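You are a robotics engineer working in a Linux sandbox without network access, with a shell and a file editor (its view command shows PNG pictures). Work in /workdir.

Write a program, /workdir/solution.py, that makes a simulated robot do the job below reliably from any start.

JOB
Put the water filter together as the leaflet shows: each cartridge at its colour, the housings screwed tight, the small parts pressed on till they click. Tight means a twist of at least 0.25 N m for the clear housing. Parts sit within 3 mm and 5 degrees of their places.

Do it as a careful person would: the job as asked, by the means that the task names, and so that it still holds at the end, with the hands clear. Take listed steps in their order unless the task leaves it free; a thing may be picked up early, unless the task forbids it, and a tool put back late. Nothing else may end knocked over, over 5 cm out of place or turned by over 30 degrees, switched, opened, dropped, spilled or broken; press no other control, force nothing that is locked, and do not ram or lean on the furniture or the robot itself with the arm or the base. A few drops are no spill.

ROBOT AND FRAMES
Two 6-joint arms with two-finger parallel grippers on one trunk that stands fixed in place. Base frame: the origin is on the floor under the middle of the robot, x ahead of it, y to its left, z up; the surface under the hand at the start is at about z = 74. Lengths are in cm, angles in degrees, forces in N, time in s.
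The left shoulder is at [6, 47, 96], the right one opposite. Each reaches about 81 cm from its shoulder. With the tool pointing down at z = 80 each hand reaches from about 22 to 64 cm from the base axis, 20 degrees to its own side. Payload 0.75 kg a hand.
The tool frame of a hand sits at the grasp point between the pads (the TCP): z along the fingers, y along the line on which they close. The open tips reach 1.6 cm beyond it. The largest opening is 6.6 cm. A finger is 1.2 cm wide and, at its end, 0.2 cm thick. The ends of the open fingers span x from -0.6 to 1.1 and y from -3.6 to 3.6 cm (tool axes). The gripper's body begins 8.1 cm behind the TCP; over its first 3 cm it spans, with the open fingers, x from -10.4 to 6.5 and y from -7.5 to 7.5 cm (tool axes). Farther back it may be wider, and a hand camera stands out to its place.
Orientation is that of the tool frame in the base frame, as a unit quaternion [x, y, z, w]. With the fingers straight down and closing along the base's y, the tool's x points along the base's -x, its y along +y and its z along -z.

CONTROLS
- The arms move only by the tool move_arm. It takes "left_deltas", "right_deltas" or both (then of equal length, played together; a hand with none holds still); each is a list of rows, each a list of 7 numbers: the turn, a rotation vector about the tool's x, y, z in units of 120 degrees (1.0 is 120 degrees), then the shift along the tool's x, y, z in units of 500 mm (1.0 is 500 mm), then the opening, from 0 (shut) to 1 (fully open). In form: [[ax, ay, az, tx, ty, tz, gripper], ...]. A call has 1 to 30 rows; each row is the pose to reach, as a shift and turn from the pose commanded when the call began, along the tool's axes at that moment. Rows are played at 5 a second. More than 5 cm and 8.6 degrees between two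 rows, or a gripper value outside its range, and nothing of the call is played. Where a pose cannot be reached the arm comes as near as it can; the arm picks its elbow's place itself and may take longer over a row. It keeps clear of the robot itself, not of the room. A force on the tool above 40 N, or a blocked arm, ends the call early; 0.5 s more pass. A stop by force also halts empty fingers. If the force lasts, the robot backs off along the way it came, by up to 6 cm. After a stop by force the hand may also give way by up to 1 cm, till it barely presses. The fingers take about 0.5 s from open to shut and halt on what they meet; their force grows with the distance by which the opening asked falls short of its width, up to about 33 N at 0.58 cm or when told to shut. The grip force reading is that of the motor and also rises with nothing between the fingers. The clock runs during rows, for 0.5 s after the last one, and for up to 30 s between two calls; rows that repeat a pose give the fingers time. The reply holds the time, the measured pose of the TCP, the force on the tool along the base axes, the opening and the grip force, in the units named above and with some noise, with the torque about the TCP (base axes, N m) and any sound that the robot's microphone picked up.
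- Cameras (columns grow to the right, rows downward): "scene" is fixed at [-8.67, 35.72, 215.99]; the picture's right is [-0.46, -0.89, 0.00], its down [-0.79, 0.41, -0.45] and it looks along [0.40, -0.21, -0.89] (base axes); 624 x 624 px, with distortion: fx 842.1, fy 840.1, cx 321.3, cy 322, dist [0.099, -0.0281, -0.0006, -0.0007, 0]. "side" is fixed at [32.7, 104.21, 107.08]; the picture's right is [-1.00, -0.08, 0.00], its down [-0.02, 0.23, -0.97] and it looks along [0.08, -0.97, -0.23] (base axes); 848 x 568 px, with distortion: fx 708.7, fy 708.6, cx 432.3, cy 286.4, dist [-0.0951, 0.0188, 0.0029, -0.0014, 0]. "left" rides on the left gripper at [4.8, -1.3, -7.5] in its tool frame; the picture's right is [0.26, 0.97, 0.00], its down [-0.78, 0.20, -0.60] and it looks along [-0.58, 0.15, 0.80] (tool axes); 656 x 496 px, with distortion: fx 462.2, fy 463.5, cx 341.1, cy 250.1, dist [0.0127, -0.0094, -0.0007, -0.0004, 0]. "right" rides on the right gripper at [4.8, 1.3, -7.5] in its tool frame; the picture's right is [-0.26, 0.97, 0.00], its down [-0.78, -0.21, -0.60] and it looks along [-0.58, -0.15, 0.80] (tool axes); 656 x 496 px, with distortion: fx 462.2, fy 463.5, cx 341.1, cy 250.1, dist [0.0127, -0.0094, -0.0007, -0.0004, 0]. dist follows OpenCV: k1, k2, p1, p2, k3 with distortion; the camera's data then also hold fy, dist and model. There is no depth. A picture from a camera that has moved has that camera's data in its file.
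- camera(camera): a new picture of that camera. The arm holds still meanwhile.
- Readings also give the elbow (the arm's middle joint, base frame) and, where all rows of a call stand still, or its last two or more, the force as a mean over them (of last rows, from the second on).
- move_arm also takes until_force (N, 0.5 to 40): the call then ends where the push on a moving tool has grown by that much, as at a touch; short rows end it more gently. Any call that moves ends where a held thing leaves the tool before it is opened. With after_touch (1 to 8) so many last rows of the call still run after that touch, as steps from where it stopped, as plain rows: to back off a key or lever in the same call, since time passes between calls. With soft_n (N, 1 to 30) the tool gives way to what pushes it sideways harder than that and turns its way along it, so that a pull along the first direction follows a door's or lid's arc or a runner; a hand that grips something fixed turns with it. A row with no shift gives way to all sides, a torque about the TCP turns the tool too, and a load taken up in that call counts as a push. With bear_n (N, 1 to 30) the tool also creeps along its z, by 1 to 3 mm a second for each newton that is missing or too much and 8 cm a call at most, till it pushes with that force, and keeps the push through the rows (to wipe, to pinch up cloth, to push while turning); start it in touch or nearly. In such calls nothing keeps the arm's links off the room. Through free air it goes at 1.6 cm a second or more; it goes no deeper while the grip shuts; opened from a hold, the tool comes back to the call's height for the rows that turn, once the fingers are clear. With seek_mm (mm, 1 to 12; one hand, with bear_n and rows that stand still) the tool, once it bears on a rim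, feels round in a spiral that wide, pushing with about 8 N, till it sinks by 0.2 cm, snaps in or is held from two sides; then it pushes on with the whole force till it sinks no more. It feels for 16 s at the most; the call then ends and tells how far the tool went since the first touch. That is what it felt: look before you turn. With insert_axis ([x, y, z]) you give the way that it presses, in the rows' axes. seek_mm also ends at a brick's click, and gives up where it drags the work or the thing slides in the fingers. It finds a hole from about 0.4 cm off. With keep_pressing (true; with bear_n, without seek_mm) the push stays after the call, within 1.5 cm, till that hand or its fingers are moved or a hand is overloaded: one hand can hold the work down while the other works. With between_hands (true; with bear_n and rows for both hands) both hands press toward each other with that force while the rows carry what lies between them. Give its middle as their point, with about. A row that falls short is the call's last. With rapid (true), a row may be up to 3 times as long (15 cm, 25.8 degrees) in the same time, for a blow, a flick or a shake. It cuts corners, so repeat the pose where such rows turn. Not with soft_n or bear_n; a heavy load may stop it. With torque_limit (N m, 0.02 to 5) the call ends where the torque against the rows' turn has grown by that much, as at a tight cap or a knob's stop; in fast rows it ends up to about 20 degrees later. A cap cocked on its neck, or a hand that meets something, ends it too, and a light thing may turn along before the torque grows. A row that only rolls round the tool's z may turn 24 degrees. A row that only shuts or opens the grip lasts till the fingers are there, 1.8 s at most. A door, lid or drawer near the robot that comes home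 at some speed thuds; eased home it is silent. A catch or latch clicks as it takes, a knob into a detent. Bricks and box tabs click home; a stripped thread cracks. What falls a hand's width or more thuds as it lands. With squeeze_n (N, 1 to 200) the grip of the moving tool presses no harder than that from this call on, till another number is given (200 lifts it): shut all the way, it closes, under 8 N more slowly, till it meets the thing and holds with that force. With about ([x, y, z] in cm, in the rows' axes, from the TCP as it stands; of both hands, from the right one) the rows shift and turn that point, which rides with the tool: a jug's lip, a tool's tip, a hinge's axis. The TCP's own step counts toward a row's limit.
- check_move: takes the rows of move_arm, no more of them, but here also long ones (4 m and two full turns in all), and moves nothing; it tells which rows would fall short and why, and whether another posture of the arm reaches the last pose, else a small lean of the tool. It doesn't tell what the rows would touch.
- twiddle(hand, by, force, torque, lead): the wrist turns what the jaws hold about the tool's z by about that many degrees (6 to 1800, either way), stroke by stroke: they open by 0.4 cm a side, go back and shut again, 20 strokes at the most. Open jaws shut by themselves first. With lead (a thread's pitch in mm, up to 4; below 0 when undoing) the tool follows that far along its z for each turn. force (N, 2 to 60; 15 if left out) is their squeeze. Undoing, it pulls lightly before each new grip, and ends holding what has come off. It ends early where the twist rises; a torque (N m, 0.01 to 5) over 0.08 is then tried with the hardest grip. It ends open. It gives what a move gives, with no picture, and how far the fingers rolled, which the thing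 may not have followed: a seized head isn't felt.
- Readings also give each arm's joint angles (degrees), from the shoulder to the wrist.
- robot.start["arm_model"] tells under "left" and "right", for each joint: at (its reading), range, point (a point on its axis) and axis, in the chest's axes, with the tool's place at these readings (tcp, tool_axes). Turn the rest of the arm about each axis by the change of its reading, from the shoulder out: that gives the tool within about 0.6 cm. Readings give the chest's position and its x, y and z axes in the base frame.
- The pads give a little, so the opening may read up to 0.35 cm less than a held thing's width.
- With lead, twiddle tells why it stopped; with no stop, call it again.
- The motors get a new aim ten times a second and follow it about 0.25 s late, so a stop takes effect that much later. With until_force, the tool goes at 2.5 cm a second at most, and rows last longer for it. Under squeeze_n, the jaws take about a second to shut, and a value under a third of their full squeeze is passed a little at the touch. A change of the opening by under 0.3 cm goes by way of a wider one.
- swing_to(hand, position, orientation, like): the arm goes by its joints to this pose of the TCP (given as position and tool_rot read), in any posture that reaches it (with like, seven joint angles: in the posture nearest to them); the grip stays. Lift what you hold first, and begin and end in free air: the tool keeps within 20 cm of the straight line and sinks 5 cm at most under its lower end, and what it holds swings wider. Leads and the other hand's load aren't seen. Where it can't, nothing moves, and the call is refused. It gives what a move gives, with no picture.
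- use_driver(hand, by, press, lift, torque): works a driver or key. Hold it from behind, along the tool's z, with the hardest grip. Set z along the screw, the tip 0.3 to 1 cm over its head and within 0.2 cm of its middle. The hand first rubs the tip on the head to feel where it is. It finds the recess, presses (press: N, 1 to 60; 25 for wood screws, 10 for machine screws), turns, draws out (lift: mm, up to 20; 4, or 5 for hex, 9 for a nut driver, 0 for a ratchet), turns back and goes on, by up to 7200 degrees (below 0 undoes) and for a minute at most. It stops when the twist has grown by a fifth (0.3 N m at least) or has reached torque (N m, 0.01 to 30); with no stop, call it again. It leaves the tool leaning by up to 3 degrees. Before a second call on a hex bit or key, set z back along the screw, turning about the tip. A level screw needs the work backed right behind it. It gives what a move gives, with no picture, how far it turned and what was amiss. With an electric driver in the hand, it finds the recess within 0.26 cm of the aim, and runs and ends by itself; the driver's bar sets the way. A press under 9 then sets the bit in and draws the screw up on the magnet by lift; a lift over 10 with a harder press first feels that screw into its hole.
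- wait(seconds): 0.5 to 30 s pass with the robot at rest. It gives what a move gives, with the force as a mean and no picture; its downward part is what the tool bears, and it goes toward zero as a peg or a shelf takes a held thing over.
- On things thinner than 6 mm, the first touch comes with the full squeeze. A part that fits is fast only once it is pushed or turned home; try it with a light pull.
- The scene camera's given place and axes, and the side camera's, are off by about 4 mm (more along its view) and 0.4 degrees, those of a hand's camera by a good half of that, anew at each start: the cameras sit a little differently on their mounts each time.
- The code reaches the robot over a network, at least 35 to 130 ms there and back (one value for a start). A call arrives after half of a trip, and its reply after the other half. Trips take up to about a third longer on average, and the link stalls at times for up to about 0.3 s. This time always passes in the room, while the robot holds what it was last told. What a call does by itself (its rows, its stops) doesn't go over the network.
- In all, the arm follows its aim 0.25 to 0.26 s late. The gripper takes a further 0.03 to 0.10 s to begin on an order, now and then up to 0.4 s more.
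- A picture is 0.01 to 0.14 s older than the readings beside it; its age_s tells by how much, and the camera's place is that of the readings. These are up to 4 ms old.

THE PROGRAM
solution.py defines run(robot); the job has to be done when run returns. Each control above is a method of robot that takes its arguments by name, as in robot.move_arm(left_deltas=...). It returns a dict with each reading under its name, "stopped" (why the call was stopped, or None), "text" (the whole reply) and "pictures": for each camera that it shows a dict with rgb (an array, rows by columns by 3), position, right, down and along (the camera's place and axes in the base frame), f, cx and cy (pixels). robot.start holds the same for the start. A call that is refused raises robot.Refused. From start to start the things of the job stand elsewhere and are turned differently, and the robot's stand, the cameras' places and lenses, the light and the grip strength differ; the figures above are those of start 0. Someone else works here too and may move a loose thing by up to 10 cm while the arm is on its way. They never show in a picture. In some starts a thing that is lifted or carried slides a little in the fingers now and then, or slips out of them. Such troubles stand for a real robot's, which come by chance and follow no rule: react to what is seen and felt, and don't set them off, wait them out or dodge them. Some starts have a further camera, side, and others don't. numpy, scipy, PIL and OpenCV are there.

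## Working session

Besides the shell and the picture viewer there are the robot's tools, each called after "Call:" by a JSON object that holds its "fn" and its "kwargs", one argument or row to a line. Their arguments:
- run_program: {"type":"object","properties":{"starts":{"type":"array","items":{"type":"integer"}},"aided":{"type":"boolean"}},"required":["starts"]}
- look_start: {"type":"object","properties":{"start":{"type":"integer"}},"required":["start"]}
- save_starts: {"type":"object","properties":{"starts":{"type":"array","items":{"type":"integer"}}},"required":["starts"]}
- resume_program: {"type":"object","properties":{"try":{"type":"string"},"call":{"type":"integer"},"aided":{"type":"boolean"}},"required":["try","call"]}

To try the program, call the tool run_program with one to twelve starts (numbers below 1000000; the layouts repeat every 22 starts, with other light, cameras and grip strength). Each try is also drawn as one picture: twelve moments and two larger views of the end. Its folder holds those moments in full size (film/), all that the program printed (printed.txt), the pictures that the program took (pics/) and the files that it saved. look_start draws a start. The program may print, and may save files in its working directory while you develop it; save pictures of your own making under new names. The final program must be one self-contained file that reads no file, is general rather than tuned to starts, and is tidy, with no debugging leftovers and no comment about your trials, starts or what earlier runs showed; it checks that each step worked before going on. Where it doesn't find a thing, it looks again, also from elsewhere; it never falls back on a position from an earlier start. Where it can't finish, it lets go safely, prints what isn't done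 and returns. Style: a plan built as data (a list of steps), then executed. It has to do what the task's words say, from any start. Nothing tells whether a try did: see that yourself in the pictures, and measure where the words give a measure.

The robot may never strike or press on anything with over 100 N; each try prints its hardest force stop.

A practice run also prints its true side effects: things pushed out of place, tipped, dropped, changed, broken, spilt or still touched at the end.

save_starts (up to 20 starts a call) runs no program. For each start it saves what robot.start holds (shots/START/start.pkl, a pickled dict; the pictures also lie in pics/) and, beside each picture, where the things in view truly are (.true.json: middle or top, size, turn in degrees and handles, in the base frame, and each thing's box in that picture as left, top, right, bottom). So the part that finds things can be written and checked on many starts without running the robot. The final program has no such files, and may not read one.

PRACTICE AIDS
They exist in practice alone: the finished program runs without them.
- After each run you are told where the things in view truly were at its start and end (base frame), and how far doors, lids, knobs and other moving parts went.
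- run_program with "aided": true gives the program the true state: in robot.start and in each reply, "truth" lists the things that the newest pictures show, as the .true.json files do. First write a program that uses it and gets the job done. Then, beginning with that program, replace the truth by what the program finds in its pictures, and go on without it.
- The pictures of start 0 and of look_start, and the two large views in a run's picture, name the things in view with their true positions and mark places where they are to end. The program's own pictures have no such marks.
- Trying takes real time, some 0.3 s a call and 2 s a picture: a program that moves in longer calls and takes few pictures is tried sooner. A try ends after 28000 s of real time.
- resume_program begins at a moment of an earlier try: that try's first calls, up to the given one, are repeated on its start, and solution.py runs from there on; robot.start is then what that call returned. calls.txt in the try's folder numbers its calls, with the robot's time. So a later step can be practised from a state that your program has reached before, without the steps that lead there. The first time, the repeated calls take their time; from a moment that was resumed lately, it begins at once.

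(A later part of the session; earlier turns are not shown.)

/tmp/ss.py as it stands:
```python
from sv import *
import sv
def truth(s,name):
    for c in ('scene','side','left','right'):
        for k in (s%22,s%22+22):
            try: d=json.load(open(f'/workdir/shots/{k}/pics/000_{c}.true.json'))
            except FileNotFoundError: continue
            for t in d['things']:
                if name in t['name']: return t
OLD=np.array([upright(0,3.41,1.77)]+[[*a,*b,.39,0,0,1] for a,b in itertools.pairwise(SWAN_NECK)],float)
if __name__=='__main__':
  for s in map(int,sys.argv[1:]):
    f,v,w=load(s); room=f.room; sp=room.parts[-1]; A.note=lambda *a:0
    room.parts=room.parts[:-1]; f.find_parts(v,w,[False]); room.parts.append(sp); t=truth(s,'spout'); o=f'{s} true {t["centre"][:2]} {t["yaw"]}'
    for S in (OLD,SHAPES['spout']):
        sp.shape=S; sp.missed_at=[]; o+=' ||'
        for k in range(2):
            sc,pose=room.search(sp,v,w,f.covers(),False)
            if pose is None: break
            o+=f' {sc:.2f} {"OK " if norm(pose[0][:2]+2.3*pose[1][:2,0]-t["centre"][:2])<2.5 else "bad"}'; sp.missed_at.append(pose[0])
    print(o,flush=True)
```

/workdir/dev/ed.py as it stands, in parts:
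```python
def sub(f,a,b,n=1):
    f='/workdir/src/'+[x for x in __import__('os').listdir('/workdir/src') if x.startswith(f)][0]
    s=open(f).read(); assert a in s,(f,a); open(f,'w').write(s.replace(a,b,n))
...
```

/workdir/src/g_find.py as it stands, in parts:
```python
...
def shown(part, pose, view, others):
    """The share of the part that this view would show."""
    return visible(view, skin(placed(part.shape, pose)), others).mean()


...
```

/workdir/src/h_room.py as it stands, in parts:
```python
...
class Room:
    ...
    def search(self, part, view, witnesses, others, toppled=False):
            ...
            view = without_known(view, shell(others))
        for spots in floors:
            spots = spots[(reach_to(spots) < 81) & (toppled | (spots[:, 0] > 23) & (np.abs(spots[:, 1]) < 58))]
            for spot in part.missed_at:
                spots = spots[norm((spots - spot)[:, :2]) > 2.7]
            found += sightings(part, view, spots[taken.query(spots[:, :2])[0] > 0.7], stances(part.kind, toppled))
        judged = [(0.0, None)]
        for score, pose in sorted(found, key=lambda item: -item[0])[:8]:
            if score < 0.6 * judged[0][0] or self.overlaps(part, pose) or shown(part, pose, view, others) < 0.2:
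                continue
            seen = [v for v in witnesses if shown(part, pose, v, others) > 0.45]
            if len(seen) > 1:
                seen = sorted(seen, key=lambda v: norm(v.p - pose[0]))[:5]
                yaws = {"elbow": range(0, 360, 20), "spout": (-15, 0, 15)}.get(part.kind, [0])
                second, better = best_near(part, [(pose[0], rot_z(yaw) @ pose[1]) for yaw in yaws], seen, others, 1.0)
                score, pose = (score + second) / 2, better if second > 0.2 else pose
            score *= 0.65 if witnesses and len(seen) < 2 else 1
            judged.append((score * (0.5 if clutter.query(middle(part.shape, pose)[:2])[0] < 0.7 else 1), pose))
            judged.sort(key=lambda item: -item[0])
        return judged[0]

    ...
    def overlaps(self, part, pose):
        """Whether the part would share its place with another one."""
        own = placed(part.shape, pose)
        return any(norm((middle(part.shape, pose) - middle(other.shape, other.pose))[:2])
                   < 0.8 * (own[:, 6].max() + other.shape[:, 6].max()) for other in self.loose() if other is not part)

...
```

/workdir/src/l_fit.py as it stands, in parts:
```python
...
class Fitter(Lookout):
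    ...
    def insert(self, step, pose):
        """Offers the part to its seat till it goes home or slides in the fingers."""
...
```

```bash
cd /workdir; cat src/j_ways.py
```

```text
# ---------------------------------------------------------------- choosing ways

REST_AREAS = [(30, 5), (37, -5), (30, 24), (30, -24), (44, 46), (44, -30)]
LAST_RESORT = 45.0  # the cost of putting a part down on any free spot


def free_spots(room, step):
    """The spots of the table where a part may be put down, and how far they are from the nearest thing."""
    spots = room.open_table(step, 4.0)
    gap = cKDTree(room.points()[:, :2]).query(spots[:, :2])[0]
    free = (spots[:, 0] > 26) & (np.abs(spots[:, 1]) < 52) & (reach_to(spots) < 70) & (gap > 4.5)
    return spots[free], gap[free]


def rest_spots(room):
    """A free spot of the table in each of the areas where parts may be put down."""
    spots, gap = free_spots(room, 1.5)
    worth = [np.minimum(gap, 10) - 0.3 * norm(spots[:, :2] - area) for area in REST_AREAS]
    return spots[np.unique(np.argmax(worth, 1))]


def round_about(points, kind, pose):
    """The points, less those on which a part in this pose sits."""
    return points[norm((points - pose[0])[:, :2]) > SHAPES[kind][:, 6].max() + 0.6]


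def rise_from(kind):
    """How far a part goes straight up from its seat till it is clear."""
    return SEATS[kind].lip - SEATS[kind].leave + 1.5


def seat_stands(arms, room, step, points):
    pose = within(room.base, room.seat(step))
    return all_stands(arms, step.kind, room, pose, round_about(points, step.kind, pose), rise_from(step.kind),
                      TO_LEAVE, leaving=True)


def seat_cost(arms, room, step):
    """How hard it is for the best hand and hold to get at the seat of a step, loose parts aside."""
    return (seat_stands(arms, room, step, room.points(room.loose())) + [hold.cost for hold in holds(step.kind)]).min()


class Journey:
    """The cheapest way of a loose part to the seat of a step: straight there, or by way of rests on the table,
    where it changes hands, hold or direction. Without a step it goes to a rest that is out of the way."""

    def __init__(self, arms, room, part, step=None, ignored=()):
        self.room, self.part, self.step = room, part, step
        kind, points = part.kind, room.points([part, *ignored])
        stands = functools.partial(all_stands, arms, kind, room, points=points, rise=LIFT, more=TO_PICK)
        upness = part.pose[1][2, 2]
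        turns = [part.pose[1]] * bool(abs(upness) < 0.85) + lying(kind) * bool(upness < -0.3)
        self.rests, taking, leaving = [], [], []
        for spot in rest_spots(room):
            for pose in [(spot, np.eye(3))] + [resting(part.shape, rot_z(yaw) @ R, spot, room.floor)
                                               for R in turns for yaw in range(0, 360, 45)]:
                costs = stands(pose)
                left = stands(pose, leaving=True) if kind == "seal" else costs
                for k in range(len(SPINS) if kind in POINTED and pose[0] is spot else 1):
                    self.rests.append((pose[0], rot_z(SPINS[k]) @ pose[1]))
                    taking.append(np.roll(costs, -k, -1))
                    leaving.append(np.roll(left, -k, -1))
        taking, leaving = np.array(taking), np.array(leaving)
        own = np.array([hold.cost for hold in holds(kind)]) + part.snags
        straight = onward = self.any_spin(seat_stands(arms, room, step, points) if step else taking[0] + np.inf)
        for _ in range(4):
            self.values = REGRASP + (taking + own + onward).min((1, 2, 3)) if step else self.in_the_way()
            onward = np.minimum(straight, self.any_spin((leaving + self.values[:, None, None, None]).min(0)))
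        self.rise = max(LIFT, rise_from(kind) * (beyond_base(room.base, part.pose[0]) < 0))
        costs = stands(part.pose, rise=self.rise) + own + onward
        i, j, self.spin = best = np.unravel_index(costs.argmin(), costs.shape)
        self.arm, self.hold, self.cost = arms[i], holds(kind)[j], costs[best]
        self.straight = straight[best] == onward[best]
        self.snag = np.zeros((*costs.shape[:2], 1))
        self.snag[i, j] = 2.0

    def any_spin(self, costs):
        """The costs with the spin left free where the part is round."""
        return costs if self.part.kind in POINTED else np.broadcast_to(costs.min(-1, keepdims=True), costs.shape)

    def in_the_way(self):
        spots = np.array([pose[0] for pose in self.rests])
        return (np.maximum(25 - beyond_base(self.room.base, spots), 0) / 3
                + np.maximum(18 - norm(spots - self.part.pose[0]), 0))

    def grasp(self, back=0.0):
        """The tool's pose in which it takes the part, or that far back along its fingers."""
        p, R = within(self.part.pose, (self.hold.p[self.spin], self.hold.R[self.spin]))
        return p - back * R[:, 2], R

    def next_stop(self, held, to_seat):
        """The pose to which the part goes from the hand, as it truly lies there, and whether that is its seat."""
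        kind, points, best = self.part.kind, self.room.points(), (np.inf,)
        free = cKDTree(points[:, :2]).query([pose[0][:2] for pose in self.rests])[0] > 3.5
        stops = [(np.minimum(value, 30), pose, False) for value, pose, ok in zip(self.values, self.rests, free) if ok]
        stops += [(LAST_RESORT + max(8 - gap, 0), (spot, np.eye(3)), False)
                  for spot, gap in zip(*free_spots(self.room, 4.0))]
        if to_seat and self.step and self.hold.under(tool_for(ORIGIN, held), ORIGIN) < 1.0:
            stops.append((0, within(self.room.base, self.room.seat(self.step)), True))
        for value, pose, final in sorted(stops, key=lambda stop: stop[0]):
            if value >= best[0]:
                break
            spins = [0] if kind in POINTED and value < LAST_RESORT else SPINS
            poses = [(pose[0], pose[1] @ rot_z(spin)) for spin in spins]
            tools = [np.array(stack) for stack in zip(*[tool_for(turned, held) for turned in poses])]
            p, R = self.hold.letting_go(tools, pose)
            costs = value + stand_costs(self.arm, self.hold, p, R, round_about(nearby(points, pose), kind, pose),
                                        self.room, rise_from(kind) if final else LIFT, TO_LEAVE, 6)
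            best = min(best, (costs.min(), poses[costs.argmin()], final), key=lambda stop: stop[0])
        if best[0] == np.inf:
            raise Trouble(f"there is no place for the {self.part.name}")
        note('next stop', best[0], best[1][0], best[2])
        return best[1:]


def choose_journey(arms, room, parts, step):
    """The cheapest journey of one of the parts to the seat, or of another part that is in its way."""
    best = min((Journey(arms, room, part, step) for part in parts), key=lambda journey: journey.cost)
    if best.cost > 14:
        ends = np.array([best.part.pose[0], within(room.base, room.seat(step))[0]])
        near = sorted((part for part in room.loose() if part is not best.part),
                      key=lambda part: norm((ends - part.pose[0])[:, :2]).min() - part.shape[:, 5].max())[:4]
        if Journey(arms, room, best.part, step, near).cost < best.cost - 1.5 * REGRASP:
            for k, other in enumerate(near):
                if Journey(arms, room, best.part, step, near[:k + 1]).cost < best.cost - 1.5 * REGRASP:
                    return Journey(arms, room, other)
    return best


def viewpoints(arm, mount, marks, room, others, count):
    """One or two postures from which the hand's camera sees the marks well, from different sides."""
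    azimuth, tilt, far = np.array(list(itertools.product(SPINS, (0, 12, 24, 36), (17, 22, 28, 36)))).T
    R = np.array([tool_rot(*angles) for angles in zip(azimuth, tilt)])
    along = R @ mount[1][:, 2]
    eyes = marks.mean(0) - far[:, None] * along
    q = inverse(arm.hand, eyes - R @ mount[0], R) - arm.offset
    cost = strain(q) + far / 8 + tilt / 30 + np.abs(q[:, 5]) / 90
    usable, points = np.argsort(cost)[:min(np.isfinite(cost).sum(), 160)], room.points()
    points = points[norm(points - marks.mean(0)) < 45]
    for k in usable:
        high = points[points[:, 2] > eyes[k, 2] - 14]
        cost[k] += cramp(clearance(arm, q[k], high, room.floor, FULL_OPENING, NOTHING) - 1.5)
        cost[k] += 8 * hidden(marks, eyes[k], others).mean()
    if not np.isfinite(cost[usable]).any():
        raise Trouble("there is no place to look from")
    apart = np.degrees(np.arccos(np.clip(along[usable] @ along[usable].T, -1, 1)))
    pairs = cost[usable] + cost[usable, None] + (count - 1) * np.maximum(38 - apart, 0) / 6
    chosen = usable[list(np.unravel_index(pairs.argmin(), pairs.shape))]
    return sorted(q[chosen], key=lambda posture: np.abs(posture - arm.q).sum())[:count]


def turning_range(arms, room, pose, points):
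    """The arm and the hold that turn a housing best, and the directions of the tool between which they do."""
    costs = all_stands(arms, "housing", room, pose, round_about(points, "housing", pose), 0, TO_PICK, every=True)
    best = (np.inf,)
    for (i, arm), (j, hold) in itertools.product(enumerate(arms), enumerate(holds("housing"))):
        q = inverse(arm.hand, pose[0] + hold.p, hold.R)
        smooth = np.abs(np.roll(q, -1, 0) - q).max(1) < 28
        for first, count in itertools.product(np.flatnonzero(np.isfinite(costs[i, j])), range(2, 10)):
            spins = (first + np.arange(count + 1)) % len(SPINS)
            if smooth[spins[:-1]].all():
                best = min(best, (costs[i, j, spins].max() + hold.cost[first] / 2 + 24 / count,
                                  arm, hold, SPINS[first] + 10 * count, SPINS[first]), key=lambda way: way[0])
    if best[0] == np.inf:
        raise Trouble("no hand can turn the housing")
    note('turning range', best[0], best[1].hand, best[2].height, best[2].tilt, best[3:])
    return best[1:]


# ---------------------------------------------------------------- moving the base
# Here spots and directions on the table are complex numbers. A need is a set of spots in the base's frame,
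# each with a limit: one of them has to lie within its limit of a shoulder.

ALL_SEATS = [(np.array([complex(*at)]), np.array([limit]))
             for spots, limit in ((SOCKETS, 70.5), (POSTS.values(), 73.5)) for at in spots]
PULL_WAYS = np.arange(0, 360, 20)
DRAG, GYRATION = 19.0, 13.0  # the base's friction on the table, and how far from its middle that acts


def flat(p):
    return p[..., 0] + 1j * p[..., 1]


def wrist_need(arms, room, step):
    """The spots over which a wrist can be while its hand fits the part of a step."""
    pose, wrists = within(room.base, room.seat(step)), [np.full((1, 3), 500.0)]
    points = round_about(nearby(room.points(room.loose()), pose), step.kind, pose)
    for hold in holds(step.kind):
        if 0 <= hold.tilt < 60:
            p, R = pose[0] + hold.p @ pose[1].T, pose[1] @ hold.R
            costs = stand_costs(arms[0], hold, p, R, points, room, rise_from(step.kind), TO_LEAVE, anywhere=True)
            wrists.append((p - TOOL_LENGTH * R[:, :, 2])[costs + hold.cost < 7])
    wrists = np.vstack(wrists)
    return (flat((wrists - room.base[0]) @ room.base[1]),
            np.sqrt(np.maximum(57.0 ** 2 - (wrists[:, 2] - shoulder("left")[2]) ** 2, 0)))


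def too_far(needs, centre, facing):
    """By how much the needs are missed, for a pose or for many poses of the base."""
    shoulders = [np.asarray((flat(shoulder(hand)) - centre) / facing)[..., None] for hand in HANDS]
    misses = [np.min([(np.abs(spots - at) - limits).min(-1) for at in shoulders], 0) for spots, limits in needs]
    return np.sqrt((np.maximum(misses, 0) ** 2).sum(0))


def dragged(centre, facing, at, shift):
    """The base's pose once a point of it is drawn a little way over the table."""
    lever = facing * at
    turn = (shift * np.conj(lever)).imag / (GYRATION ** 2 + np.abs(lever) ** 2)
    return centre + shift - 1j * turn * lever, facing * np.exp(1j * turn)


class Pull:
    """The first of a few pulls on bare posts that slide the base, clear of what is fixed, to meet the needs."""

    def __init__(self, arms, room, needs):
        start, points = (flat(room.base[0]), flat(room.base[1][:, 0])), room.points(room.loose())
        posts = [at for at in POSTS.values() if not any(part.seat and part.step.at == at for part in room.parts)]
        poses = [(room.base[0] + room.base[1] @ [*at, 0], np.eye(3)) for at in posts]
        grips = np.array([self.efforts(arms, room.base, pose[0]) + [hold.cost for hold in holds("post")]
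                          + all_stands(arms, "post", room, pose, round_about(points, "post", pose), 0, TO_PICK,
                                       every=True) for pose in poses])
        grips = grips.reshape(-1, *grips.shape[2:])
        handles = np.repeat([complex(*at) for at in posts], len(PULL_WAYS))
        ways = np.tile(np.exp(1j * np.radians(PULL_WAYS)), len(posts))
        low = room.fixed[(room.fixed[:, 2] < room.base[0][2]) & (beyond_base(room.base, room.fixed) < 24)]
        low = np.unique(flat(low).round())
        self.missed, first = self.search(needs, start, handles, ways, grips.min((1, 2, 3)), low)
        choice, self.length = divmod(first, 10) if first >= 0 else (0, 0)
        i, j, spin = np.unravel_index(grips[choice].argmin(), grips.shape[1:])
        self.arm, self.hold, self.post = arms[i], holds("post")[j], posts[choice // len(PULL_WAYS)]
        self.way = heading(PULL_WAYS[choice % len(PULL_WAYS)])
        self.bases = [room.base]  # the base's poses, cm by cm
        for _ in range(self.length):
            start = dragged(*start, handles[choice], ways[choice])
            self.bases.append((np.array([start[0].real, start[0].imag, room.base[0][2]]),
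                               rot_z(np.angle(start[1], deg=True))))
        self.grasp = self.hold.p[spin], self.hold.R[spin]

    def tool(self, base, back=0.0):
        p, R = self.grasp
        return base[0] + base[1] @ [*self.post, 0] + p - back * R[:, 2], R

    @staticmethod
    def efforts(arms, base, post):
        """The costs of pulling at a post, by way, arm and spin: the pads slip along their faces,
        and an arm is weak across its reach."""
        ways = np.exp(1j * np.radians(PULL_WAYS))
        force = DRAG / np.hypot(1, (ways * np.conj(flat(post - base[0]))).imag / GYRATION)
        across = np.array([force * (ways * np.conj(flat(unit(post - shoulder(arm.hand))))).imag for arm in arms]).T
        slip = 10 * np.maximum(np.abs(np.cos(np.radians(PULL_WAYS[:, None] - SPINS))) - 0.55, 0)
        return slip[:, None, None] + 0.6 * np.maximum(np.abs(across) - 6, 0)[..., None, None] ** 2

    @staticmethod
    def search(needs, start, handles, ways, costs, low):
        """A beam search: what the best run of pulls leaves missed, and its first pull as 10 * choice + length."""
        def gap(centre, facing):
            local = (low - centre[..., None]) / facing[..., None]
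            return np.maximum(np.abs(local.real) - BASE_SIZE[0] / 2, np.abs(local.imag) - BASE_SIZE[1] / 2).min(-1)

        centre, facing, spent, first = np.array(start[:1]), np.array(start[1:]), np.zeros(1), np.full(1, -1)
        least, best = min(gap(centre, facing)[0] - 0.05, 0.6), (too_far(needs, *start), too_far(needs, *start), -1)
        for _ in range(5):
            pose, cost, found = (centre[:, None], facing[:, None]), spent[:, None] + 0.15 + 0.06 * costs, []
            for length in range(1, 7):
                pose = dragged(*pose, handles, ways)
                cost = np.where(gap(*pose) > least, cost + 0.02, np.inf)
                code = np.where(first[:, None] < 0, 10 * np.arange(len(ways)) + length, first[:, None])
                found.append((*pose, cost, code, too_far(needs, *pose)))
            centre, facing, spent, first, missed = (np.ravel(column) for column in zip(*found))
            order = np.argsort(missed + spent)
            cells = np.c_[centre.real / 1.5, centre.imag / 1.5, np.angle(facing, deg=True) / 3][order].round()
            keep = order[np.sort(np.unique(cells, axis=0, return_index=True)[1])[:30]]
            best = min(best, (missed[keep[0]] + spent[keep[0]], missed[keep[0]], first[keep[0]]))
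            centre, facing, spent, first = centre[keep], facing[keep], spent[keep], first[keep]
        return best[1:]
```

```bash
cd /workdir; cat src/k_work.py src/m_job.py
```

```text
# ---------------------------------------------------------------- moving and looking

# The views from which an arm first sees the table: how far out, how far aside, how high and how much rolled.
TOUR = ((34, 0, 98, 0), (38, -25, 110, 15), (50, -20, 96, -20), (54, -10, 101, 5), (56, 8, 96, 25),
        (50, 22, 108, -25), (40, 25, 96, 0), (48, 4, 116, 30), (48, 0, 95, -35))


def parked(hand):
    azimuth = -84 if hand == "left" else 84
    return shoulder(hand) + 27 * heading(azimuth) + 5 * UP, tool_rot(azimuth)


def poses_facing(hand, centre):
    """Poses high above the table from which the hand's camera sees a spot from many sides."""
    side = 1 if hand == "left" else -1
    for out, aside, z, roll in TOUR:
        p = shoulder(hand) + out * heading(bearing(centre - shoulder(hand)) + side * aside)
        p[2] = z
        d = centre - p
        tilt = np.clip(54 + np.degrees(np.arctan2(d[2], norm(d[:2]) + 7)), 0, 50)
        yield p, tool_rot(bearing(d) - 9 * side, tilt) @ rot_vec(side * roll * np.array([-0.58, 0.15 * side, 0.8]))


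def poses_all_round(hand):
    """Poses from which the hand's camera sees the table all round its shoulder."""
    bearings = np.arange(-75, 51, 25) * (1 if hand == "left" else -1)
    return [(shoulder(hand) + out * heading(way) + 5 * UP, tool_rot(way, tilt))
            for out, tilt, ways in ((19, -8, bearings), (36, 0, bearings[::-1])) for way in ways]


class Lookout:
    """Moves the arms clear of things, one at a time, and keeps the picture of the room up to date."""

    def __init__(self, robot):
        self.robot, self.room = robot, None
        self.arms = [Arm(robot, hand) for hand in HANDS]
        self.cameras = {arm: HandCamera(arm) for arm in self.arms}
        self.arm = self.arms[0]  # the one that may be out over the table
        self.measured_by = None  # the arm whose camera last measured the base
        self.part = self.held = None  # the part in the hand, and its pose in the tool frame
        self.scene_shift, self.scene_white = np.zeros(3), None
        self.doubted = []

    def reach(self, pose):
        q = self.arm.solve(*pose)
        if q is None:
            raise Trouble("a pose is out of reach")
        return q

    def follow(self, path):
        if not self.arm.follow(path, rest=1):
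            raise Trouble("the arm was stopped")

    def travel(self, q):
        if np.abs(q - self.arm.q).max() > 1:
            load = placed(self.part.shape, self.held) if self.part else NOTHING
            self.follow(route(self.arm, q, self.room.points(), self.room.floor, load))

    def glide(self, pose, step=1.5):
        path = self.arm.line(self.arm.pose, pose, step)
        if path is None:
            raise Trouble("a pose is out of reach")
        self.follow(path)

    def park(self):
        self.travel(self.reach(parked(self.arm.hand)))
        if self.arm.stopped:
            self.arm.swing(*parked(self.arm.hand))

    def use(self, arm):
        if arm is not self.arm or arm.stopped:
            self.park()
            self.arm = arm

    def look(self):
        return self.cameras[self.arm].look()

    def scene(self):
        view = View(self.robot.camera(camera="scene")["pictures"]["scene"])
        view.p, view.white = view.p + self.scene_shift, self.scene_white or white_of([view])
        return view

    def covers(self):
        """Tubes over the arms and what they hold."""
        load = placed(placed(self.part.shape, self.held), self.arm.pose) if self.part else NOTHING
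        return np.vstack([load] + [arm_tubes(arm) for arm in self.arms])

    def tour(self, arm, poses):
        """Pictures from poses high above the table; the arm ends parked."""
        views = []
        for q in itertools.starmap(arm.solve, poses):
            if q is not None:
                arm.follow(arm.arc(arm.q, q), rest=1)
                views.append(self.cameras[arm].snap())
        arm.follow(arm.arc(arm.q, arm.solve(*parked(arm.hand))))
        arm.swing(*parked(arm.hand))
        return views

    def survey(self):
        """Calibrates the arms and finds all things; gives the cartridges' colours in the order of the sockets."""
        for arm in self.arms:
            arm.swing(*parked(arm.hand))
        scene = self.scene()
        self.scene_white = tuple(scene.white)
        guess = fit_base(BASE_SHAPE, find_base(scene), [scene], NOTHING, 1.8, 0.01)[0]
        tours = [self.tour(arm, poses_facing(arm.hand, guess[0] + [6, 0, -2])) for arm in self.arms]
        spots, miss = calibrate(list(self.cameras.values()), tours)
        for camera, tour in zip(self.cameras.values(), tours):
            camera.white = white_of(tour)
            for view in tour:
                view.white = camera.white
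        views, scene = tours[0][::2] + tours[1][::2], self.scene()
        guess = fit_base(BASE_SHAPE, find_base(scene), [scene], NOTHING, 1.8, 0.01)[0]
        base, share = fit_base(BASE_SHAPE, [guess], views, NOTHING, 1.8, 0.5)
        note('survey', miss, share, base[0], bearing(base[1][:, 0]), [arm.offset for arm in self.arms])
        if miss > 1 or share < 0.4:
            raise Trouble("the base is not found")
        self.scene_shift = self.scene_shift + base[0] - guess[0]
        scene.p = scene.p + base[0] - guess[0]
        self.room = Room(base, find_leaflet(spots, base))
        self.find_parts(scene, views, [False])
        self.room.map_clutter(scene, self.covers(), views)
        return read_patches(base, views)

    def missing(self):
        return [part for part in self.room.parts if part.pose is None and not part.seat and part is not self.part]

    def find_parts(self, view, witnesses, ways):
        """Seeks the parts whose places are not known: standing, or also toppled."""
        for part in self.missing():
            score, pose = max((self.room.search(part, view, witnesses, self.covers(), toppled) for toppled in ways),
                              key=lambda found: found[0])
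            note('found', part.name, score, pose and (pose[0], pose[1][:, 2], bearing(pose[1][:, 0])))
            if score > 0.16 + 0.12 * len(part.missed_at):
                self.room.put(part, pose, strayed=any(ways))

    def look_again(self):
        """Parks, and seeks the base if it has been moved and the parts whose places are not known."""
        self.park()
        scene, room = self.scene(), self.room
        if room.base_has_moved(scene, self.covers()):
            others = np.vstack([self.covers(), room.loose_tubes()])
            guess = min(find_base(scene), key=lambda pose: norm(turn_of(pose[1] @ room.base[1].T)))
            guesses = [(np.r_[guess[0][:2], room.base[0][2]], guess[1]), room.base]
            room.base = fit_base(room.filter_shape(), guesses, [scene], others, 1.8, 0.01)[0]
            self.measured_by = None
        for part in room.gone(scene, self.covers()):
            part.pose = None
        self.find_parts(scene, [], [False, True])

    def look_round(self, part):
        """Seeks a part with the hands' cameras: round the base, and then all round each shoulder."""
        best = (0.0, None)
        for arm, poses in ([(arm, poses_facing(arm.hand, self.room.base[0] * [0.8, 1, 1])) for arm in self.arms]
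                           + [(arm, poses_all_round(arm.hand)) for arm in self.arms]):
            if best[0] < 0.42:
                self.use(arm)
                self.park()
                views = self.tour(arm, poses)
                for view in views:
                    self.cameras[arm].place(view)
                covers = np.vstack([arm_tubes(other) for other in self.arms if other is not arm])
                for view, toppled in itertools.product(views, (False, True)):
                    witnesses = [other for other in views if other is not view]
                    best = max(best, self.room.search(part, view, witnesses, covers, toppled), key=lambda f: f[0])
                note('sought', part.name, best[0], best[1] and (best[1][0], best[1][1][:, 2]))
        if best[0] < 0.16:
            part.missed_at = []
            raise Trouble(f"the {part.name} is not found")
        self.room.put(part, best[1], strayed=True)

    def watch(self):
        """Checks from above that nothing has been moved."""
        scene = self.scene()
        moved = self.room.gone(scene, self.covers()) + ["base"] * self.room.base_has_moved(scene, self.covers())
        moved = [thing for thing in moved if thing not in self.doubted]
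        self.doubted += moved
        for part in self.room.loose():
            if part in moved:
                part.pose = None
        if moved:
            raise Trouble("something has been moved")

    def observe(self, tubes, others, count):
        """Pictures of the tubes from one or two sides."""
        views, mount = [], self.cameras[self.arm].mount
        self.arm.grip = 1.0
        for q in viewpoints(self.arm, mount, skin(tubes), self.room, others, count):
            self.travel(q)
            if self.arm.opening < FULL_OPENING - 0.2:
                self.arm.set_grip(FULL_OPENING)
            views.append(self.look())
        return views

    def inspect(self, kind, seat, *unsure):
        """Looks at a seat from two sides and measures the base anew, by all but the unsure parts on it."""
        room = self.room
        tubes = placed(SHAPES[kind], within(room.base, seat))
        views = self.observe(tubes, room.tubes(unsure), 2)
        others = np.vstack([room.loose_tubes()] + [tubes] * len(unsure))
        base, share = room.base, 0.0
        for wide in (0.5, 2.0, 4.0):
            if share < (0.5 if wide < 4 else 0.4):
                base, share = max((base, share), fit_base(room.filter_shape(unsure), [room.base], views, others,
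                                                          wide, 0.1), key=lambda fit: fit[1])
        note('base', base[0] - room.base[0], bearing(base[1][:, 0]) - bearing(room.base[1][:, 0]), share)
        if share < 0.34:
            raise Trouble("the base is not where it was")
        room.base, self.measured_by = base, self.arm
        return views

    def locate(self, part, views, wide, least=0.3):
        """Measures a loose part anew and tells if it is there; the last of the views must show it too."""
        others, (p, R) = self.room.tubes([part]), part.pose
        astray = self.room.astray(part)
        yaws = np.arange(-3, 4) * 5 * wide if R[2, 2] < 0.85 or part.kind in POINTED else [0]
        guesses = [(p, rot_z(yaw) @ R) for yaw in yaws]
        if astray and R[2, 2] > 0.999 and wide > 1:
            guesses += [(p + rise * UP, rot_vec(lean * heading(way)) @ R)
                        for rise, lean in ((0.7, 16), (1.2, 0)) for way in range(0, 360, 45 if lean else 360)]
        if part.strayed and part.kind in FLAT_TOPPED and abs(R[2, 2]) > 0.85 and wide > 1:
            guesses += [upside_down(part.shape, guess) for guess in guesses[:len(yaws)]]
        spread = [0.3, 0.3, 0.04 + 0.1 * (len(views) > 1) + 0.2 * astray, *[0.01 + 3 * astray] * 2, len(yaws) - 0.99]
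        found = sorted((best_near(part, [guess], views, others, wide) for guess in guesses), key=lambda item: -item[0])
        pose, share = max((fit_shape(part.shape, pose, views, others, spread, (10, 6, 4, 3, 2))
                           for _, pose in found[:3]), key=lambda fit: fit[1])
        if share < 0.45 and len(views) > 1 and wide > 1:
            pose, share = max((pose, share), any_slant(part, middle(part.shape, (p, R)), views, others),
                              key=lambda fit: fit[1])
            note('any slant', share)
        score = best_near(part, [pose], views[-1:], others, 0.15)[0]
        note('locate', part.name, pose[0] - p, turn_of(pose[1] @ R.T), share, score, shown(part, pose, views[-1], others))
        shot(views[-1], [placed(part.shape, pose)], 'locate')
        if share < least or score < 0.15 and shown(part, pose, views[-1], others) > 0.2:
            return False
        part.pose = pose
        return True

    def examine(self, part):
        """Pictures by which a loose part is measured anew: from two sides, unless one leaves no doubt."""
        tubes, others = placed(part.shape, part.pose), self.room.tubes([part])
        plain = not (part.strayed or part.kind in POINTED or self.room.astray(part))
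        for count, least in [(1, 0.4)] * plain + [(2, 0.3)]:
            views = self.observe(tubes, others, count)
            if self.locate(part, views, 1.5, least):
                return views
        part.missed_at.append(middle(part.shape, part.pose))
        raise part.lose()


# ---------------------------------------------------------------- the job

def make_plan(room, colours):
    """The leaflet's steps in its order; within a step the sockets that are hardest to reach come first."""
    sockets = sorted(SOCKETS, key=lambda at: -reach_to(room.base[0] + room.base[1] @ [*at, 0]))
    return ([Step("seal", "red", at, 0) for at in sockets]
            + [Step("cartridge", colours[SOCKETS.index(at)], at, 0) for at in sockets]
            + [Step("end cap", "blue", at, 0) for at in sockets]
            + [Step("housing", "clear", at, 0) for at in sockets]
            + [Step("elbow", "green", POSTS["elbow"], 180), Step("drain cap", "yellow", POSTS["drain cap"], 0),
               Step("knob", "black", POSTS["knob"], 0), Step("spout", "chrome", POSTS["spout"], 0)])


def shut_in(arms, room, plan):
    """The steps whose posts no hand could reach once the parts before them are on, wherever the base were slid."""
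    room, found = copy.deepcopy(room), []
    for step in plan:
        if step.kind in POSTS and seat_cost(arms, room, step) == np.inf:
            found += [step] * bool(Pull(arms, room, [wrist_need(arms, room, step)]).missed > 5)
        part = next(part for part in room.parts if (part.kind, part.colour) == step[:2] and not part.seat)
        part.pose, part.step, part.seat = None, step, (np.r_[step.at, SEATS[step.kind].end], rot_z(step.yaw))
    return found


def persist(fitter, action, tries=12):
    """Runs an action, and again after each trouble."""
    fitter.doubted = []
    for attempt in range(tries):
        try:
            if attempt and fitter.room:
                fitter.recover()
            return action()
        except (Trouble, fitter.robot.Refused) as trouble:
            print(f"Trying again: {trouble}.")
            note('TROUBLE', trouble)
    raise Trouble("it failed too often")


def run(robot):
    fitter, plan = Fitter(robot), []
    try:
        colours = persist(fitter, fitter.survey, 3)
        plan = make_plan(fitter.room, colours)
        persist(fitter, functools.partial(fitter.draw_base_near, plan[0]))
        early = shut_in(fitter.arms, fitter.room, plan)
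        for step in early:
            print(f"The {step.kind} goes on early: the housings will shut its post in.")
        plan = early + [step for step in plan if step not in early]
        while plan:
            if plan[0].kind in POSTS:
                persist(fitter, functools.partial(fitter.draw_base_near, plan[0]))
            persist(fitter, functools.partial(fitter.fit, plan[0]))
            plan.pop(0)
        persist(fitter, fitter.park)
    except Trouble as trouble:
        print(f"Giving up: {trouble}. Not done:", ", ".join(f"{step.colour} {step.kind}" for step in plan) or "all")
        if fitter.room:
            with contextlib.suppress(Trouble):
                persist(fitter, fitter.leave_off, 4)
```

```bash
cd /workdir; cat src/l_fit.py
```

```text
# ---------------------------------------------------------------- handling parts

# The offsets at which a part is offered to its seat, one after the other.
PECKS = [np.zeros(3)] + [radius * heading(137.5 * k) for k, radius in enumerate(np.linspace(0.08, 0.3, 13))]
# A seal goes over its socket far side first: how far ahead, how high and how much it leans.
SEAL_PATH = ((0.3, 2.2, 7), (0.3, 1.5, 7), (0.1, 1.25, 7), (-0.08, 1.0, 7), (0, 0.6, 4), (0, 0.15, 0))
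TIGHT = 0.33  # N m


class Fitter(Lookout):
    """Takes parts, carries them and fits them."""

    def __init__(self, robot):
        super().__init__(robot)
        self.journey = None

    def look_in_hand(self, clear=True):
        """Measures how the part lies in the fingers and tells if it has slid.
        In clear air a doubtful picture is backed by one from higher up."""
        views, part, before, hold = [self.look()], self.part, self.held, self.journey.hold
        if self.arm.opening < hold.width - 0.7:
            raise Trouble(f"the {part.name} has left the hand")
        self.held, share = held_pose(part, before, hold.pad, views)
        if clear and (share < 0.35 or differ(before, self.held, 0.6, 9)):
            self.follow(self.arm.arc(self.arm.q, raised(self.arm, self.arm.q, self.arm.pose[0][2] + 2)))
            views.append(self.look())
            self.held, share = held_pose(part, before, hold.pad, views)
        note('in hand', self.held[0] - before[0], turn_of(self.held[1] @ before[1].T), share, len(views))
        shot(views[-1], [placed(placed(part.shape, self.held), views[-1].tool)], 'held')
        return differ(before, self.held, 0.5, 4)

    def pick(self, journey):
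        """Looks at the part and takes it, unless it lies otherwise than the journey supposed."""
        part, hold, arm, before = journey.part, journey.hold, journey.arm, journey.part.pose
        note('pick', part.name, part.pose[0], arm.hand, hold.height, hold.tilt, SPINS[journey.spin], journey.cost, journey.straight)
        self.journey = journey
        if journey.cost == np.inf:
            self.use(min(self.arms, key=lambda near: norm(shoulder(near.hand) - part.pose[0])))
            self.examine(part)
            raise Trouble(f"no hand can bring the {part.name} there")
        self.use(arm)
        if journey.straight and self.measured_by is not arm:
            self.inspect(part.kind, self.room.seat(journey.step))
        views = self.examine(part)
        self.watch()
        if differ(part.pose, before, 1.2, 9):
            return
        self.close_on(journey, views)
        seat = journey.step and within(self.room.base, self.room.seat(journey.step))
        if seat and part.kind in POSTS and not differ(within(arm.pose, self.held), seat, 0.35, 4):
            if self.press_home(seat, 0.0):
                return self.leave_seated(journey.step)
        if beyond_base(self.room.base, before[0]) < 0:
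            self.measured_by = None
        self.glide((arm.pose[0] + journey.rise * UP, arm.pose[1]), 1.0)
        self.look_in_hand()

    def close_on(self, journey, views):
        """Brings the fingers round the part, which the views show, and closes them."""
        part, hold, arm = journey.part, journey.hold, journey.arm
        arm.set_grip(hold.opening(TO_PICK))
        self.travel(self.reach(journey.grasp(4)))
        if not self.locate(part, views + [self.look()], 0.5):
            raise part.lose()
        self.glide(journey.grasp(3))
        self.glide(journey.grasp(), 0.7)
        arm.settle(*journey.grasp(), 0.15, 0.12, 2)
        if heights(*journey.grasp(), FULL_OPENING)[0] < self.room.floor + 0.05:
            arm.press(self.reach(journey.grasp()), 1.5)
        presence = self.room.presence(part, self.look(), NOTHING, 0.15)
        note('at grasp', *arm.error(*journey.grasp()), arm.force, presence)
        if presence < 0.12:
            raise part.lose()
        arm.heard = ""
        arm.set_grip(0, squeeze_n=200)
        note('closed', arm.opening, hold.width, *arm.error(*journey.grasp()))
        if not -0.55 < arm.opening - hold.width < 0.3:
            raise Trouble(f"the fingers did not close well on the {part.name}")
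        p, R = relative(arm.pose, part.pose)
        self.part, part.pose, part.missed_at = part, None, []
        self.held = p - [0, (p + hold.height * R[:, 2])[1], 0], R

    def over(self, pose, height, offset=0.0):
        """The tool's pose that holds the part this far above a pose."""
        return self.journey.hold.letting_go(tool_for((pose[0] + height * UP + offset, pose[1]), self.held), pose)

    def height_over(self, pose):
        return within(self.arm.pose, self.held)[0][2] - pose[0][2]

    def back_off(self, opening, force=0.0):
        """Opens the fingers, still pressing down with this force, and draws them back."""
        self.arm.relax(force)
        self.arm.set_grip(opening)
        self.part, (p, R) = None, self.arm.pose
        self.glide((p - 4 * R[:, 2], R), 1.0)

    def leave_seated(self, step):
        self.part.step, self.part.seat = step, self.room.seat(step)
        self.back_off(self.journey.hold.opening(TO_LEAVE), 2.5 * (step.kind in POSTS))

    def set_down(self, pose):
        self.glide(self.over(pose, 0.7), 1.0)
        self.arm.settle(*self.over(pose, 0.7), 0.3, 0.2, 2)
        self.glide(self.over(pose, 0), 0.25)
        self.arm.press(self.reach(self.over(pose, 0)), 1.5)
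        note('set down', within(self.arm.pose, self.held)[0] - pose[0], self.arm.force)
        self.room.put(self.part, (np.r_[within(self.arm.pose, self.held)[0][:2], pose[0][2]], pose[1]))
        self.back_off(self.journey.hold.opening(TO_LEAVE))

    def offer_seal(self, pose, offset):
        """Hooks the seal over its socket with the far side first, or with another side if that strains the arm."""
        def hooking(side):
            R = self.over(pose, 0)[1]
            ahead = rot_z(side) @ unit((R[:, 2] - R[:, 0]) * [1, 1, 0])
            path = [self.over((pose[0] + forth * ahead, rot_vec(lean * np.cross(UP, ahead)) @ pose[1]), height, offset)
                    for forth, height, lean in SEAL_PATH]
            q = np.array([inverse(self.arm.hand, *tool) for tool in path]) - self.arm.offset
            return strain(q).max() + 4 * (side != 0) + 2 * abs(np.sin(np.radians(side))), side, path

        _, side, path = min(map(hooking, range(0, 360, 30)))
        self.glide(path[0], 0.5)
        self.arm.settle(*path[0], 0.05, 0.15)
        for tool in path[1:]:
            self.glide(tool, 0.2)
        self.look_in_hand(clear=False)
        p, R = within(self.arm.pose, self.held)
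        note('seal at', p - pose[0], R[:, 2], self.arm.force, side)
        return p[2] - pose[0][2] + SHAPES["seal"][0, 7] * norm(R[:2, 2]) < 1.25

    def offer(self, pose, offset):
        """Lowers the part on to its seat, this far off its middle; tells if it went home."""
        kind, arm = self.part.kind, self.arm
        lip, arm.heard = SEATS[kind].lip - SEATS[kind].leave, ""
        self.glide(self.over(pose, lip + 0.6, offset), 0.5)
        arm.settle(*self.over(pose, lip + 0.6, offset), 0.05, 0.15)
        self.glide(self.over(pose, lip - 0.75, offset), 0.25)
        note('offer', offset, within(arm.pose, self.held)[0] - pose[0], lip, arm.force)
        if self.height_over(pose) > lip - 0.3:
            return False
        if lip > 2:
            self.glide(self.over(pose, 0.8, offset), 0.8)
            arm.settle(*self.over(pose, 0.8, offset), 0.07, 0.2, 2)
        self.glide(self.over(pose, 0, offset), 0.25)
        return self.press_home(pose, offset)

    def press_home(self, pose, offset):
        """Presses the part down on its seat, a small part till it clicks; tells if it is home."""
        kind, arm = self.part.kind, self.arm
        for force in (4, 8, 12, 16) if kind in POSTS else (2,) if kind == "housing" else (6,):
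            arm.press(self.reach(self.over(pose, 0, offset)), force)
            note('press', force, within(arm.pose, self.held)[0] - pose[0], arm.force, arm.heard)
            if arm.clicked():
                return True
        self.look_in_hand(clear=False)
        note('home?', within(arm.pose, self.held)[0] - pose[0], within(arm.pose, self.held)[1][:, 2])
        return kind not in POSTS and not differ(within(arm.pose, self.held), pose, 0.45, 8)

    def insert(self, step, pose):
        """Offers the part to its seat till it goes home or slides in the fingers."""
        part, seal = self.part, step.kind == "seal"
        for offset in PECKS[:4] if seal else PECKS:
            if (self.offer_seal if seal else self.offer)(pose, offset):
                return self.leave_seated(step)
            self.arm.relax()
            self.glide(self.over(pose, rise_from(step.kind)), 0.7)
            if self.look_in_hand():
                return
        self.measured_by = None
        raise Trouble(f"the {part.name} does not go on")

    def measure_seated(self, part):
        """The pose on the base in which the hand's camera shows a part that has been put on its seat."""
        room, (p, R), seat = self.room, part.seat, SEATS[part.kind]
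        views = self.inspect(part.kind, part.seat, part)
        others = room.tubes([part])
        heights_ = np.arange(seat.end, min(seat.lip, seat.leave + 1.5) + 0.2, 0.3)
        guesses = [(np.r_[p[:2], z], R) for z in (heights_[:1] if part.kind in POSTS else heights_)]
        if part.kind == "seal":
            guesses += [(np.r_[p[:2], 0.7], rot_vec(14 * heading(way))) for way in range(0, 360, 45)]
        spread = [0.15, 0.15, 0.2, *[3 if part.kind == "seal" else 0.01 if part.kind in POSTS else 0.6] * 2,
                  5 if part.kind in POINTED else 0.01]
        fits = [fit_shape(part.shape, within(room.base, guess), views, others, spread, (7, 4, 3, 2))
                for guess in guesses]
        pose, share = max(fits, key=lambda fit: fit[1])
        if share < 0.4:
            pose, share = max((pose, share), any_slant(part, middle(part.shape, pose), views, others),
                              key=lambda fit: fit[1])
            note('any slant', share)
        score = best_near(part, [pose], views, others, 0.15)[0]
        note('seated', part.name, relative(room.base, pose)[0] - [*part.step.at, seat.end], turn_of(relative(room.base, pose)[1] @ R.T), share, score)
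        [shot(view, [placed(part.shape, pose)], 'seated') for view in views]
        if share < 0.3 or score < 0.15:
            part.seat = None
            raise Trouble(f"the {part.name} is not on its seat")
        return relative(room.base, pose)

    def check(self, part):
        """Makes sure that the part is where it is to end; if not, it counts as loose again."""
        p, R = self.room.seat(part.step)
        aim = p + (SEATS[part.kind].end - SEATS[part.kind].leave) * UP, R
        found = self.measure_seated(part)
        if differ(found, aim, 0.28, 4.0) or part.kind in POSTS and not self.journey.arm.clicked():
            part.seat, part.pose = None, within(self.room.base, found)
            raise Trouble(f"the {part.name} sits amiss")
        part.seat = found if part.kind == "cartridge" else aim

    def turn(self, part, force):
        """Turns a housing by strokes, for about a turn; tells if it came tight."""
        centre = within(self.room.base, part.seat)[0]
        arm, hold, first, last = turning_range(self.arms, self.room, (centre, np.eye(3)), self.room.points())
        self.use(arm)
        if self.measured_by is not arm:
            self.inspect(part.kind, part.seat, part)
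        centre = within(self.room.base, (np.r_[part.step.at, part.seat[0][2]], np.eye(3)))[0] + hold.height * UP

        def tool(azimuth, back=0.0):
            R = tool_rot(azimuth, hold.tilt)
            return centre - R @ (hold.pad + [0, 0, back]), R

        def azimuth():
            return first + wrap(bearing(arm.pose[1][:, 1]) - 90 - first)

        def sweep(end, push=0, **options):
            marks = np.linspace(azimuth(), end, 2 + int(abs(end - azimuth()) / 6))[1:]
            return arm.follow([self.reach(tool(mark)) for mark in marks], 1, -push * UP, **options)

        def centred():
            p, R = arm.pose
            return centre + 0.6 * R[:, 1] * [1, 1, 0] * (R[:, 1] @ (p + R @ hold.pad - centre))

        self.travel(self.reach(tool(first, 4)))
        self.glide(tool(first), 0.7)
        turned = stops = 0
        while True:
            arm.set_grip(0, squeeze_n=200)
            if abs(arm.opening - hold.width) > 0.55:
                raise Trouble("the fingers did not close well on the housing")
            centre = centred()
            free = sweep(last, force, torque_limit=TIGHT)
            stroke = first - azimuth()
            note('stroke', free, round(stroke), arm.pose[0] + arm.pose[1] @ hold.pad - centre, centre, arm.force, arm.torque, arm.opening)
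            stops = 0 if free else stops + 1 if stroke < 18 else 1
            turned += max(stroke, 15)
            centre = centred() - THREAD_PITCH * stroke / 360 * UP
            if stops == 2 or turned > 380 and not stops:
                break
            arm.relax()
            arm.set_grip(FULL_OPENING)
            sweep(first)
        self.back_off(FULL_OPENING)
        return stops == 2

    def tighten(self, part):
        """Screws a housing down till the twist stops the wrist, or till the fingers slip on it."""
        seat, tight, before = SEATS[part.kind], False, np.inf
        for _ in range(8):
            found = self.measure_seated(part)
            height = found[0][2]
            askew = norm(found[0][:2] - part.step.at) > 0.5 or found[1][2, 2] < 0.995
            if askew or height > max(seat.leave, before) - 0.12:
                part.seat, part.pose = None, within(self.room.base, found)
                raise Trouble("the housing has not caught its thread")
            part.seat = np.r_[part.step.at, height], np.eye(3)
            if height < seat.end + 0.15 and (tight or before < seat.end + 0.15):
                return
            tight, before = self.turn(part, 5 if height > seat.leave - 0.15 else 2), height
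        raise Trouble("the housing does not come tight")

    def carry(self, step=None):
        """Takes the held part to its next stop and leaves it there, unless it slides on the way."""
        pose, final = self.journey.next_stop(self.held, step is not None and self.measured_by is self.arm)
        rise = rise_from(self.part.kind) if final else LIFT
        higher = self.over(pose, rise + 1)
        self.travel(self.reach(higher if self.arm.solve(*higher) is not None else self.over(pose, rise)))
        self.watch()
        if self.look_in_hand():
            return
        if final:
            self.insert(step, pose)
        else:
            self.set_down(pose)

    def fit(self, step):
        """Carries out a step of the plan, from wherever it has got to."""
        for _ in range(16):
            fitted = [part for part in self.room.parts if part.seat and part.step == step]
            if fitted:
                return (self.tighten if step.kind == "housing" else self.check)(fitted[0])
            if self.part:
                self.carry(step)
                continue
            parts = [part for part in self.room.loose() if (part.kind, part.colour) == (step.kind, step.colour)]
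            if not parts:
                self.look_round(next(part for part in self.missing() if (part.kind, part.colour) == step[:2]))
                continue
            amiss = [part for part in parts if beyond_base(self.room.base, part.pose[0]) < 0]
            self.pick(choose_journey(self.arms, self.room, amiss or parts, step))
        raise Trouble("the part does not get to its seat")

    def draw_base_near(self, step):
        """Slides the base over the table if the first step finds a seat out of easy reach, or a later one its post."""
        room = self.room
        bare = not any(part.seat for part in room.parts)
        for pulls in range(20):
            if self.part:
                self.carry()
                continue
            if bare:
                needs = ALL_SEATS
                if too_far(needs, flat(room.base[0]), flat(room.base[1][:, 0])) < (0.8 if pulls else 1.8):
                    return
            elif step.kind not in POSTS or seat_cost(self.arms, room, step) < 10:
                return
            else:
                needs = [wrist_need(self.arms, room, step)]
            pull = Pull(self.arms, room, needs)
            note('too far', too_far(needs, flat(room.base[0]), flat(room.base[1][:, 0])), pull.missed, pull.arm.hand, pull.post, pull.hold.tilt, pull.length * pull.way)
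            if not pull.length:
                return
            blocking = [part for part in room.loose() if self.blocks(part, pull)]
            if blocking:
                self.pick(Journey(self.arms, room, blocking[0]))
            else:
                self.draw_base(pull)

    def draw_base(self, pull):
        arm, room, post = pull.arm, self.room, (np.r_[pull.post, 0], np.eye(3))
        self.use(arm)
        if self.measured_by is not arm:
            self.inspect("post", post)
        arm.set_grip(pull.hold.opening(TO_PICK))
        self.travel(self.reach(pull.tool(room.base, 4)))
        self.watch()
        p, R = pull.tool(room.base)
        self.glide((p + 0.4 * UP, R), 0.7)
        arm.settle(p + 0.4 * UP, R, 0.1, 0.2, 2)
        arm.press(self.reach((p, R)), 2)
        arm.set_grip(0, squeeze_n=200)
        done = 0
        for lead in np.arange(0.3, pull.length + 4, 0.6):
            if arm.opening < 0.4 or done > pull.length - 0.3:
                break
            arm.follow([self.reach((p + lead * pull.way, R))], 1, min(5 + 5 * lead, 12) * pull.way - 3 * UP)
            done = (arm.pose[0] - p) @ pull.way
            note('pull', lead, *arm.error(p + done * pull.way, R), done, arm.force, arm.opening)
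        room.base, self.measured_by = pull.bases[int(np.clip(round(done), 0, pull.length))], None
        self.back_off(pull.hold.opening(TO_PICK))
        self.inspect("post", post)

    def blocks(self, part, pull):
        """Whether a loose part is in the way of a pull on the base."""
        points = shell(placed(part.shape, part.pose))
        gaps = [beyond_base(base, points).min() for base in pull.bases]
        postures = [pull.arm.solve(*pull.tool(base, back)) for base in pull.bases for back in (0, 4)]
        return min(gaps[1:]) < min(1.5, gaps[0]) or any(
            clearance(pull.arm, q, points, 0, 3.5, NOTHING) < 1 for q in postures if q is not None)

    def get_clear(self):
        """Draws the hand back from what it touches."""
        arm, (p, R) = self.arm, self.arm.pose
        if self.part and arm.opening < self.journey.hold.width - 0.7:
            step = self.journey.step
            if step and not differ(within(arm.pose, self.held), within(self.room.base, self.room.seat(step)), 7, 180):
                self.part.step, self.part.seat = step, self.room.seat(step)
            self.part = None
        arm.relax()
        if not self.part:
            arm.set_grip(max(arm.grip * FULL_OPENING, arm.opening + TO_LEAVE))
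        away = rise_from(self.part.kind) * UP if self.part else -4 * R[:, 2]
        arm.follow(arm.line((p, R), (p + away, R), 1.0) or [arm.q])

    def recover(self):
        if self.journey:
            self.journey.part.snags = self.journey.part.snags + self.journey.snag
        self.get_clear()
        self.look_again()

    def leave_off(self):
        """Puts down what the hand holds and parks."""
        self.get_clear()
        for _ in range(4):
            if not self.part:
                return self.park()
            self.carry()
        raise Trouble("the part does not get to the table")
```

```bash
cd /workdir; cat dev/ed.py; python - <<'E'
import sys; sys.path.insert(0,'dev')
from ed import *
sub('h','''            if score < 0.6 * judged[0][0] or self.overlaps(part, pose) or shown(part, pose, view, others) < 0.2:
                continue
''','''            share = shown(part, pose, view, others)
            if score < 0.6 * judged[0][0] or self.overlaps(part, pose) or share < 0.2:
                continue
''')
sub('h','''            score *= 0.65 if witnesses and len(seen) < 2 else 1
''','''            else:
                score *= min(0.2 + share, 1) * (0.65 if witnesses else 1)
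''')
E
sed -i 's/for S in (OLD,SHAPES\[.spout.\]):/for S in (SHAPES["spout"],):/' /tmp/ss.py
(dev/py /tmp/ss.py 77 71 78 44 46 50 51 52 53 54 > /tmp/a.txt 2>&1 &) ; dev/py /tmp/ss.py 57 59 61 67 68 69 70 80 82 85; sleep 20; cat /tmp/a.txt
```

```text
def sub(f,a,b,n=1):
    f='/workdir/src/'+[x for x in __import__('os').listdir('/workdir/src') if x.startswith(f)][0]
    s=open(f).read(); assert a in s,(f,a); open(f,'w').write(s.replace(a,b,n))
def between(f,a,b,new):
    f='/workdir/src/'+[x for x in __import__('os').listdir('/workdir/src') if x.startswith(f)][0]
    s=open(f).read(); i=s.index(a); j=s.index(b,i) if b else len(s); open(f,'w').write(s[:i]+new+s[j:])
57 true [52.9, -33.7] 6.0 || 0.37 OK  0.14 bad
59 true [37.8, -30.3] -158.0 || 0.24 OK  0.21 bad
61 true [41.2, -30.0] 123.0 || 0.27 OK  0.10 bad
67 true [45.4, -36.4] 146.0 || 0.31 OK 
68 true [45.2, 2.5] 134.0 || 0.33 OK  0.10 bad
69 true [67.2, -14.5] -116.0 || 0.39 OK  0.20 bad
70 true [34.0, -13.9] -127.0 || 0.26 OK  0.10 OK 
80 true [47.2, -48.5] -143.0 || 0.34 OK 
82 true [25.2, -36.2] 172.0 || 0.20 OK 
85 true [39.6, -28.6] 100.0 || 0.24 OK  0.07 bad
77 true [29.3, -2.5] -112.0 || 0.27 OK  0.23 bad
71 true [39.2, -30.5] 177.0 || 0.26 bad 0.25 OK 
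78 true [59.9, -30.2] -93.0 || 0.32 OK  0.23 bad
44 true [54.5, -30.1] 53.0 || 0.29 OK  0.05 bad
46 true [45.2, 2.5] 134.0 || 0.33 OK  0.08 bad
50 true [33.7, -29.4] -114.0 || 0.24 OK 
51 true [45.9, -49.2] -110.0 || 0.33 OK  0.14 OK 
52 true [52.2, -28.4] 84.0 || 0.31 OK  0.08 bad
53 true [40.3, -43.7] 102.0 || 0.25 OK 
54 true [53.5, -23.0] -170.0 || 0.30 OK  0.07 bad
```

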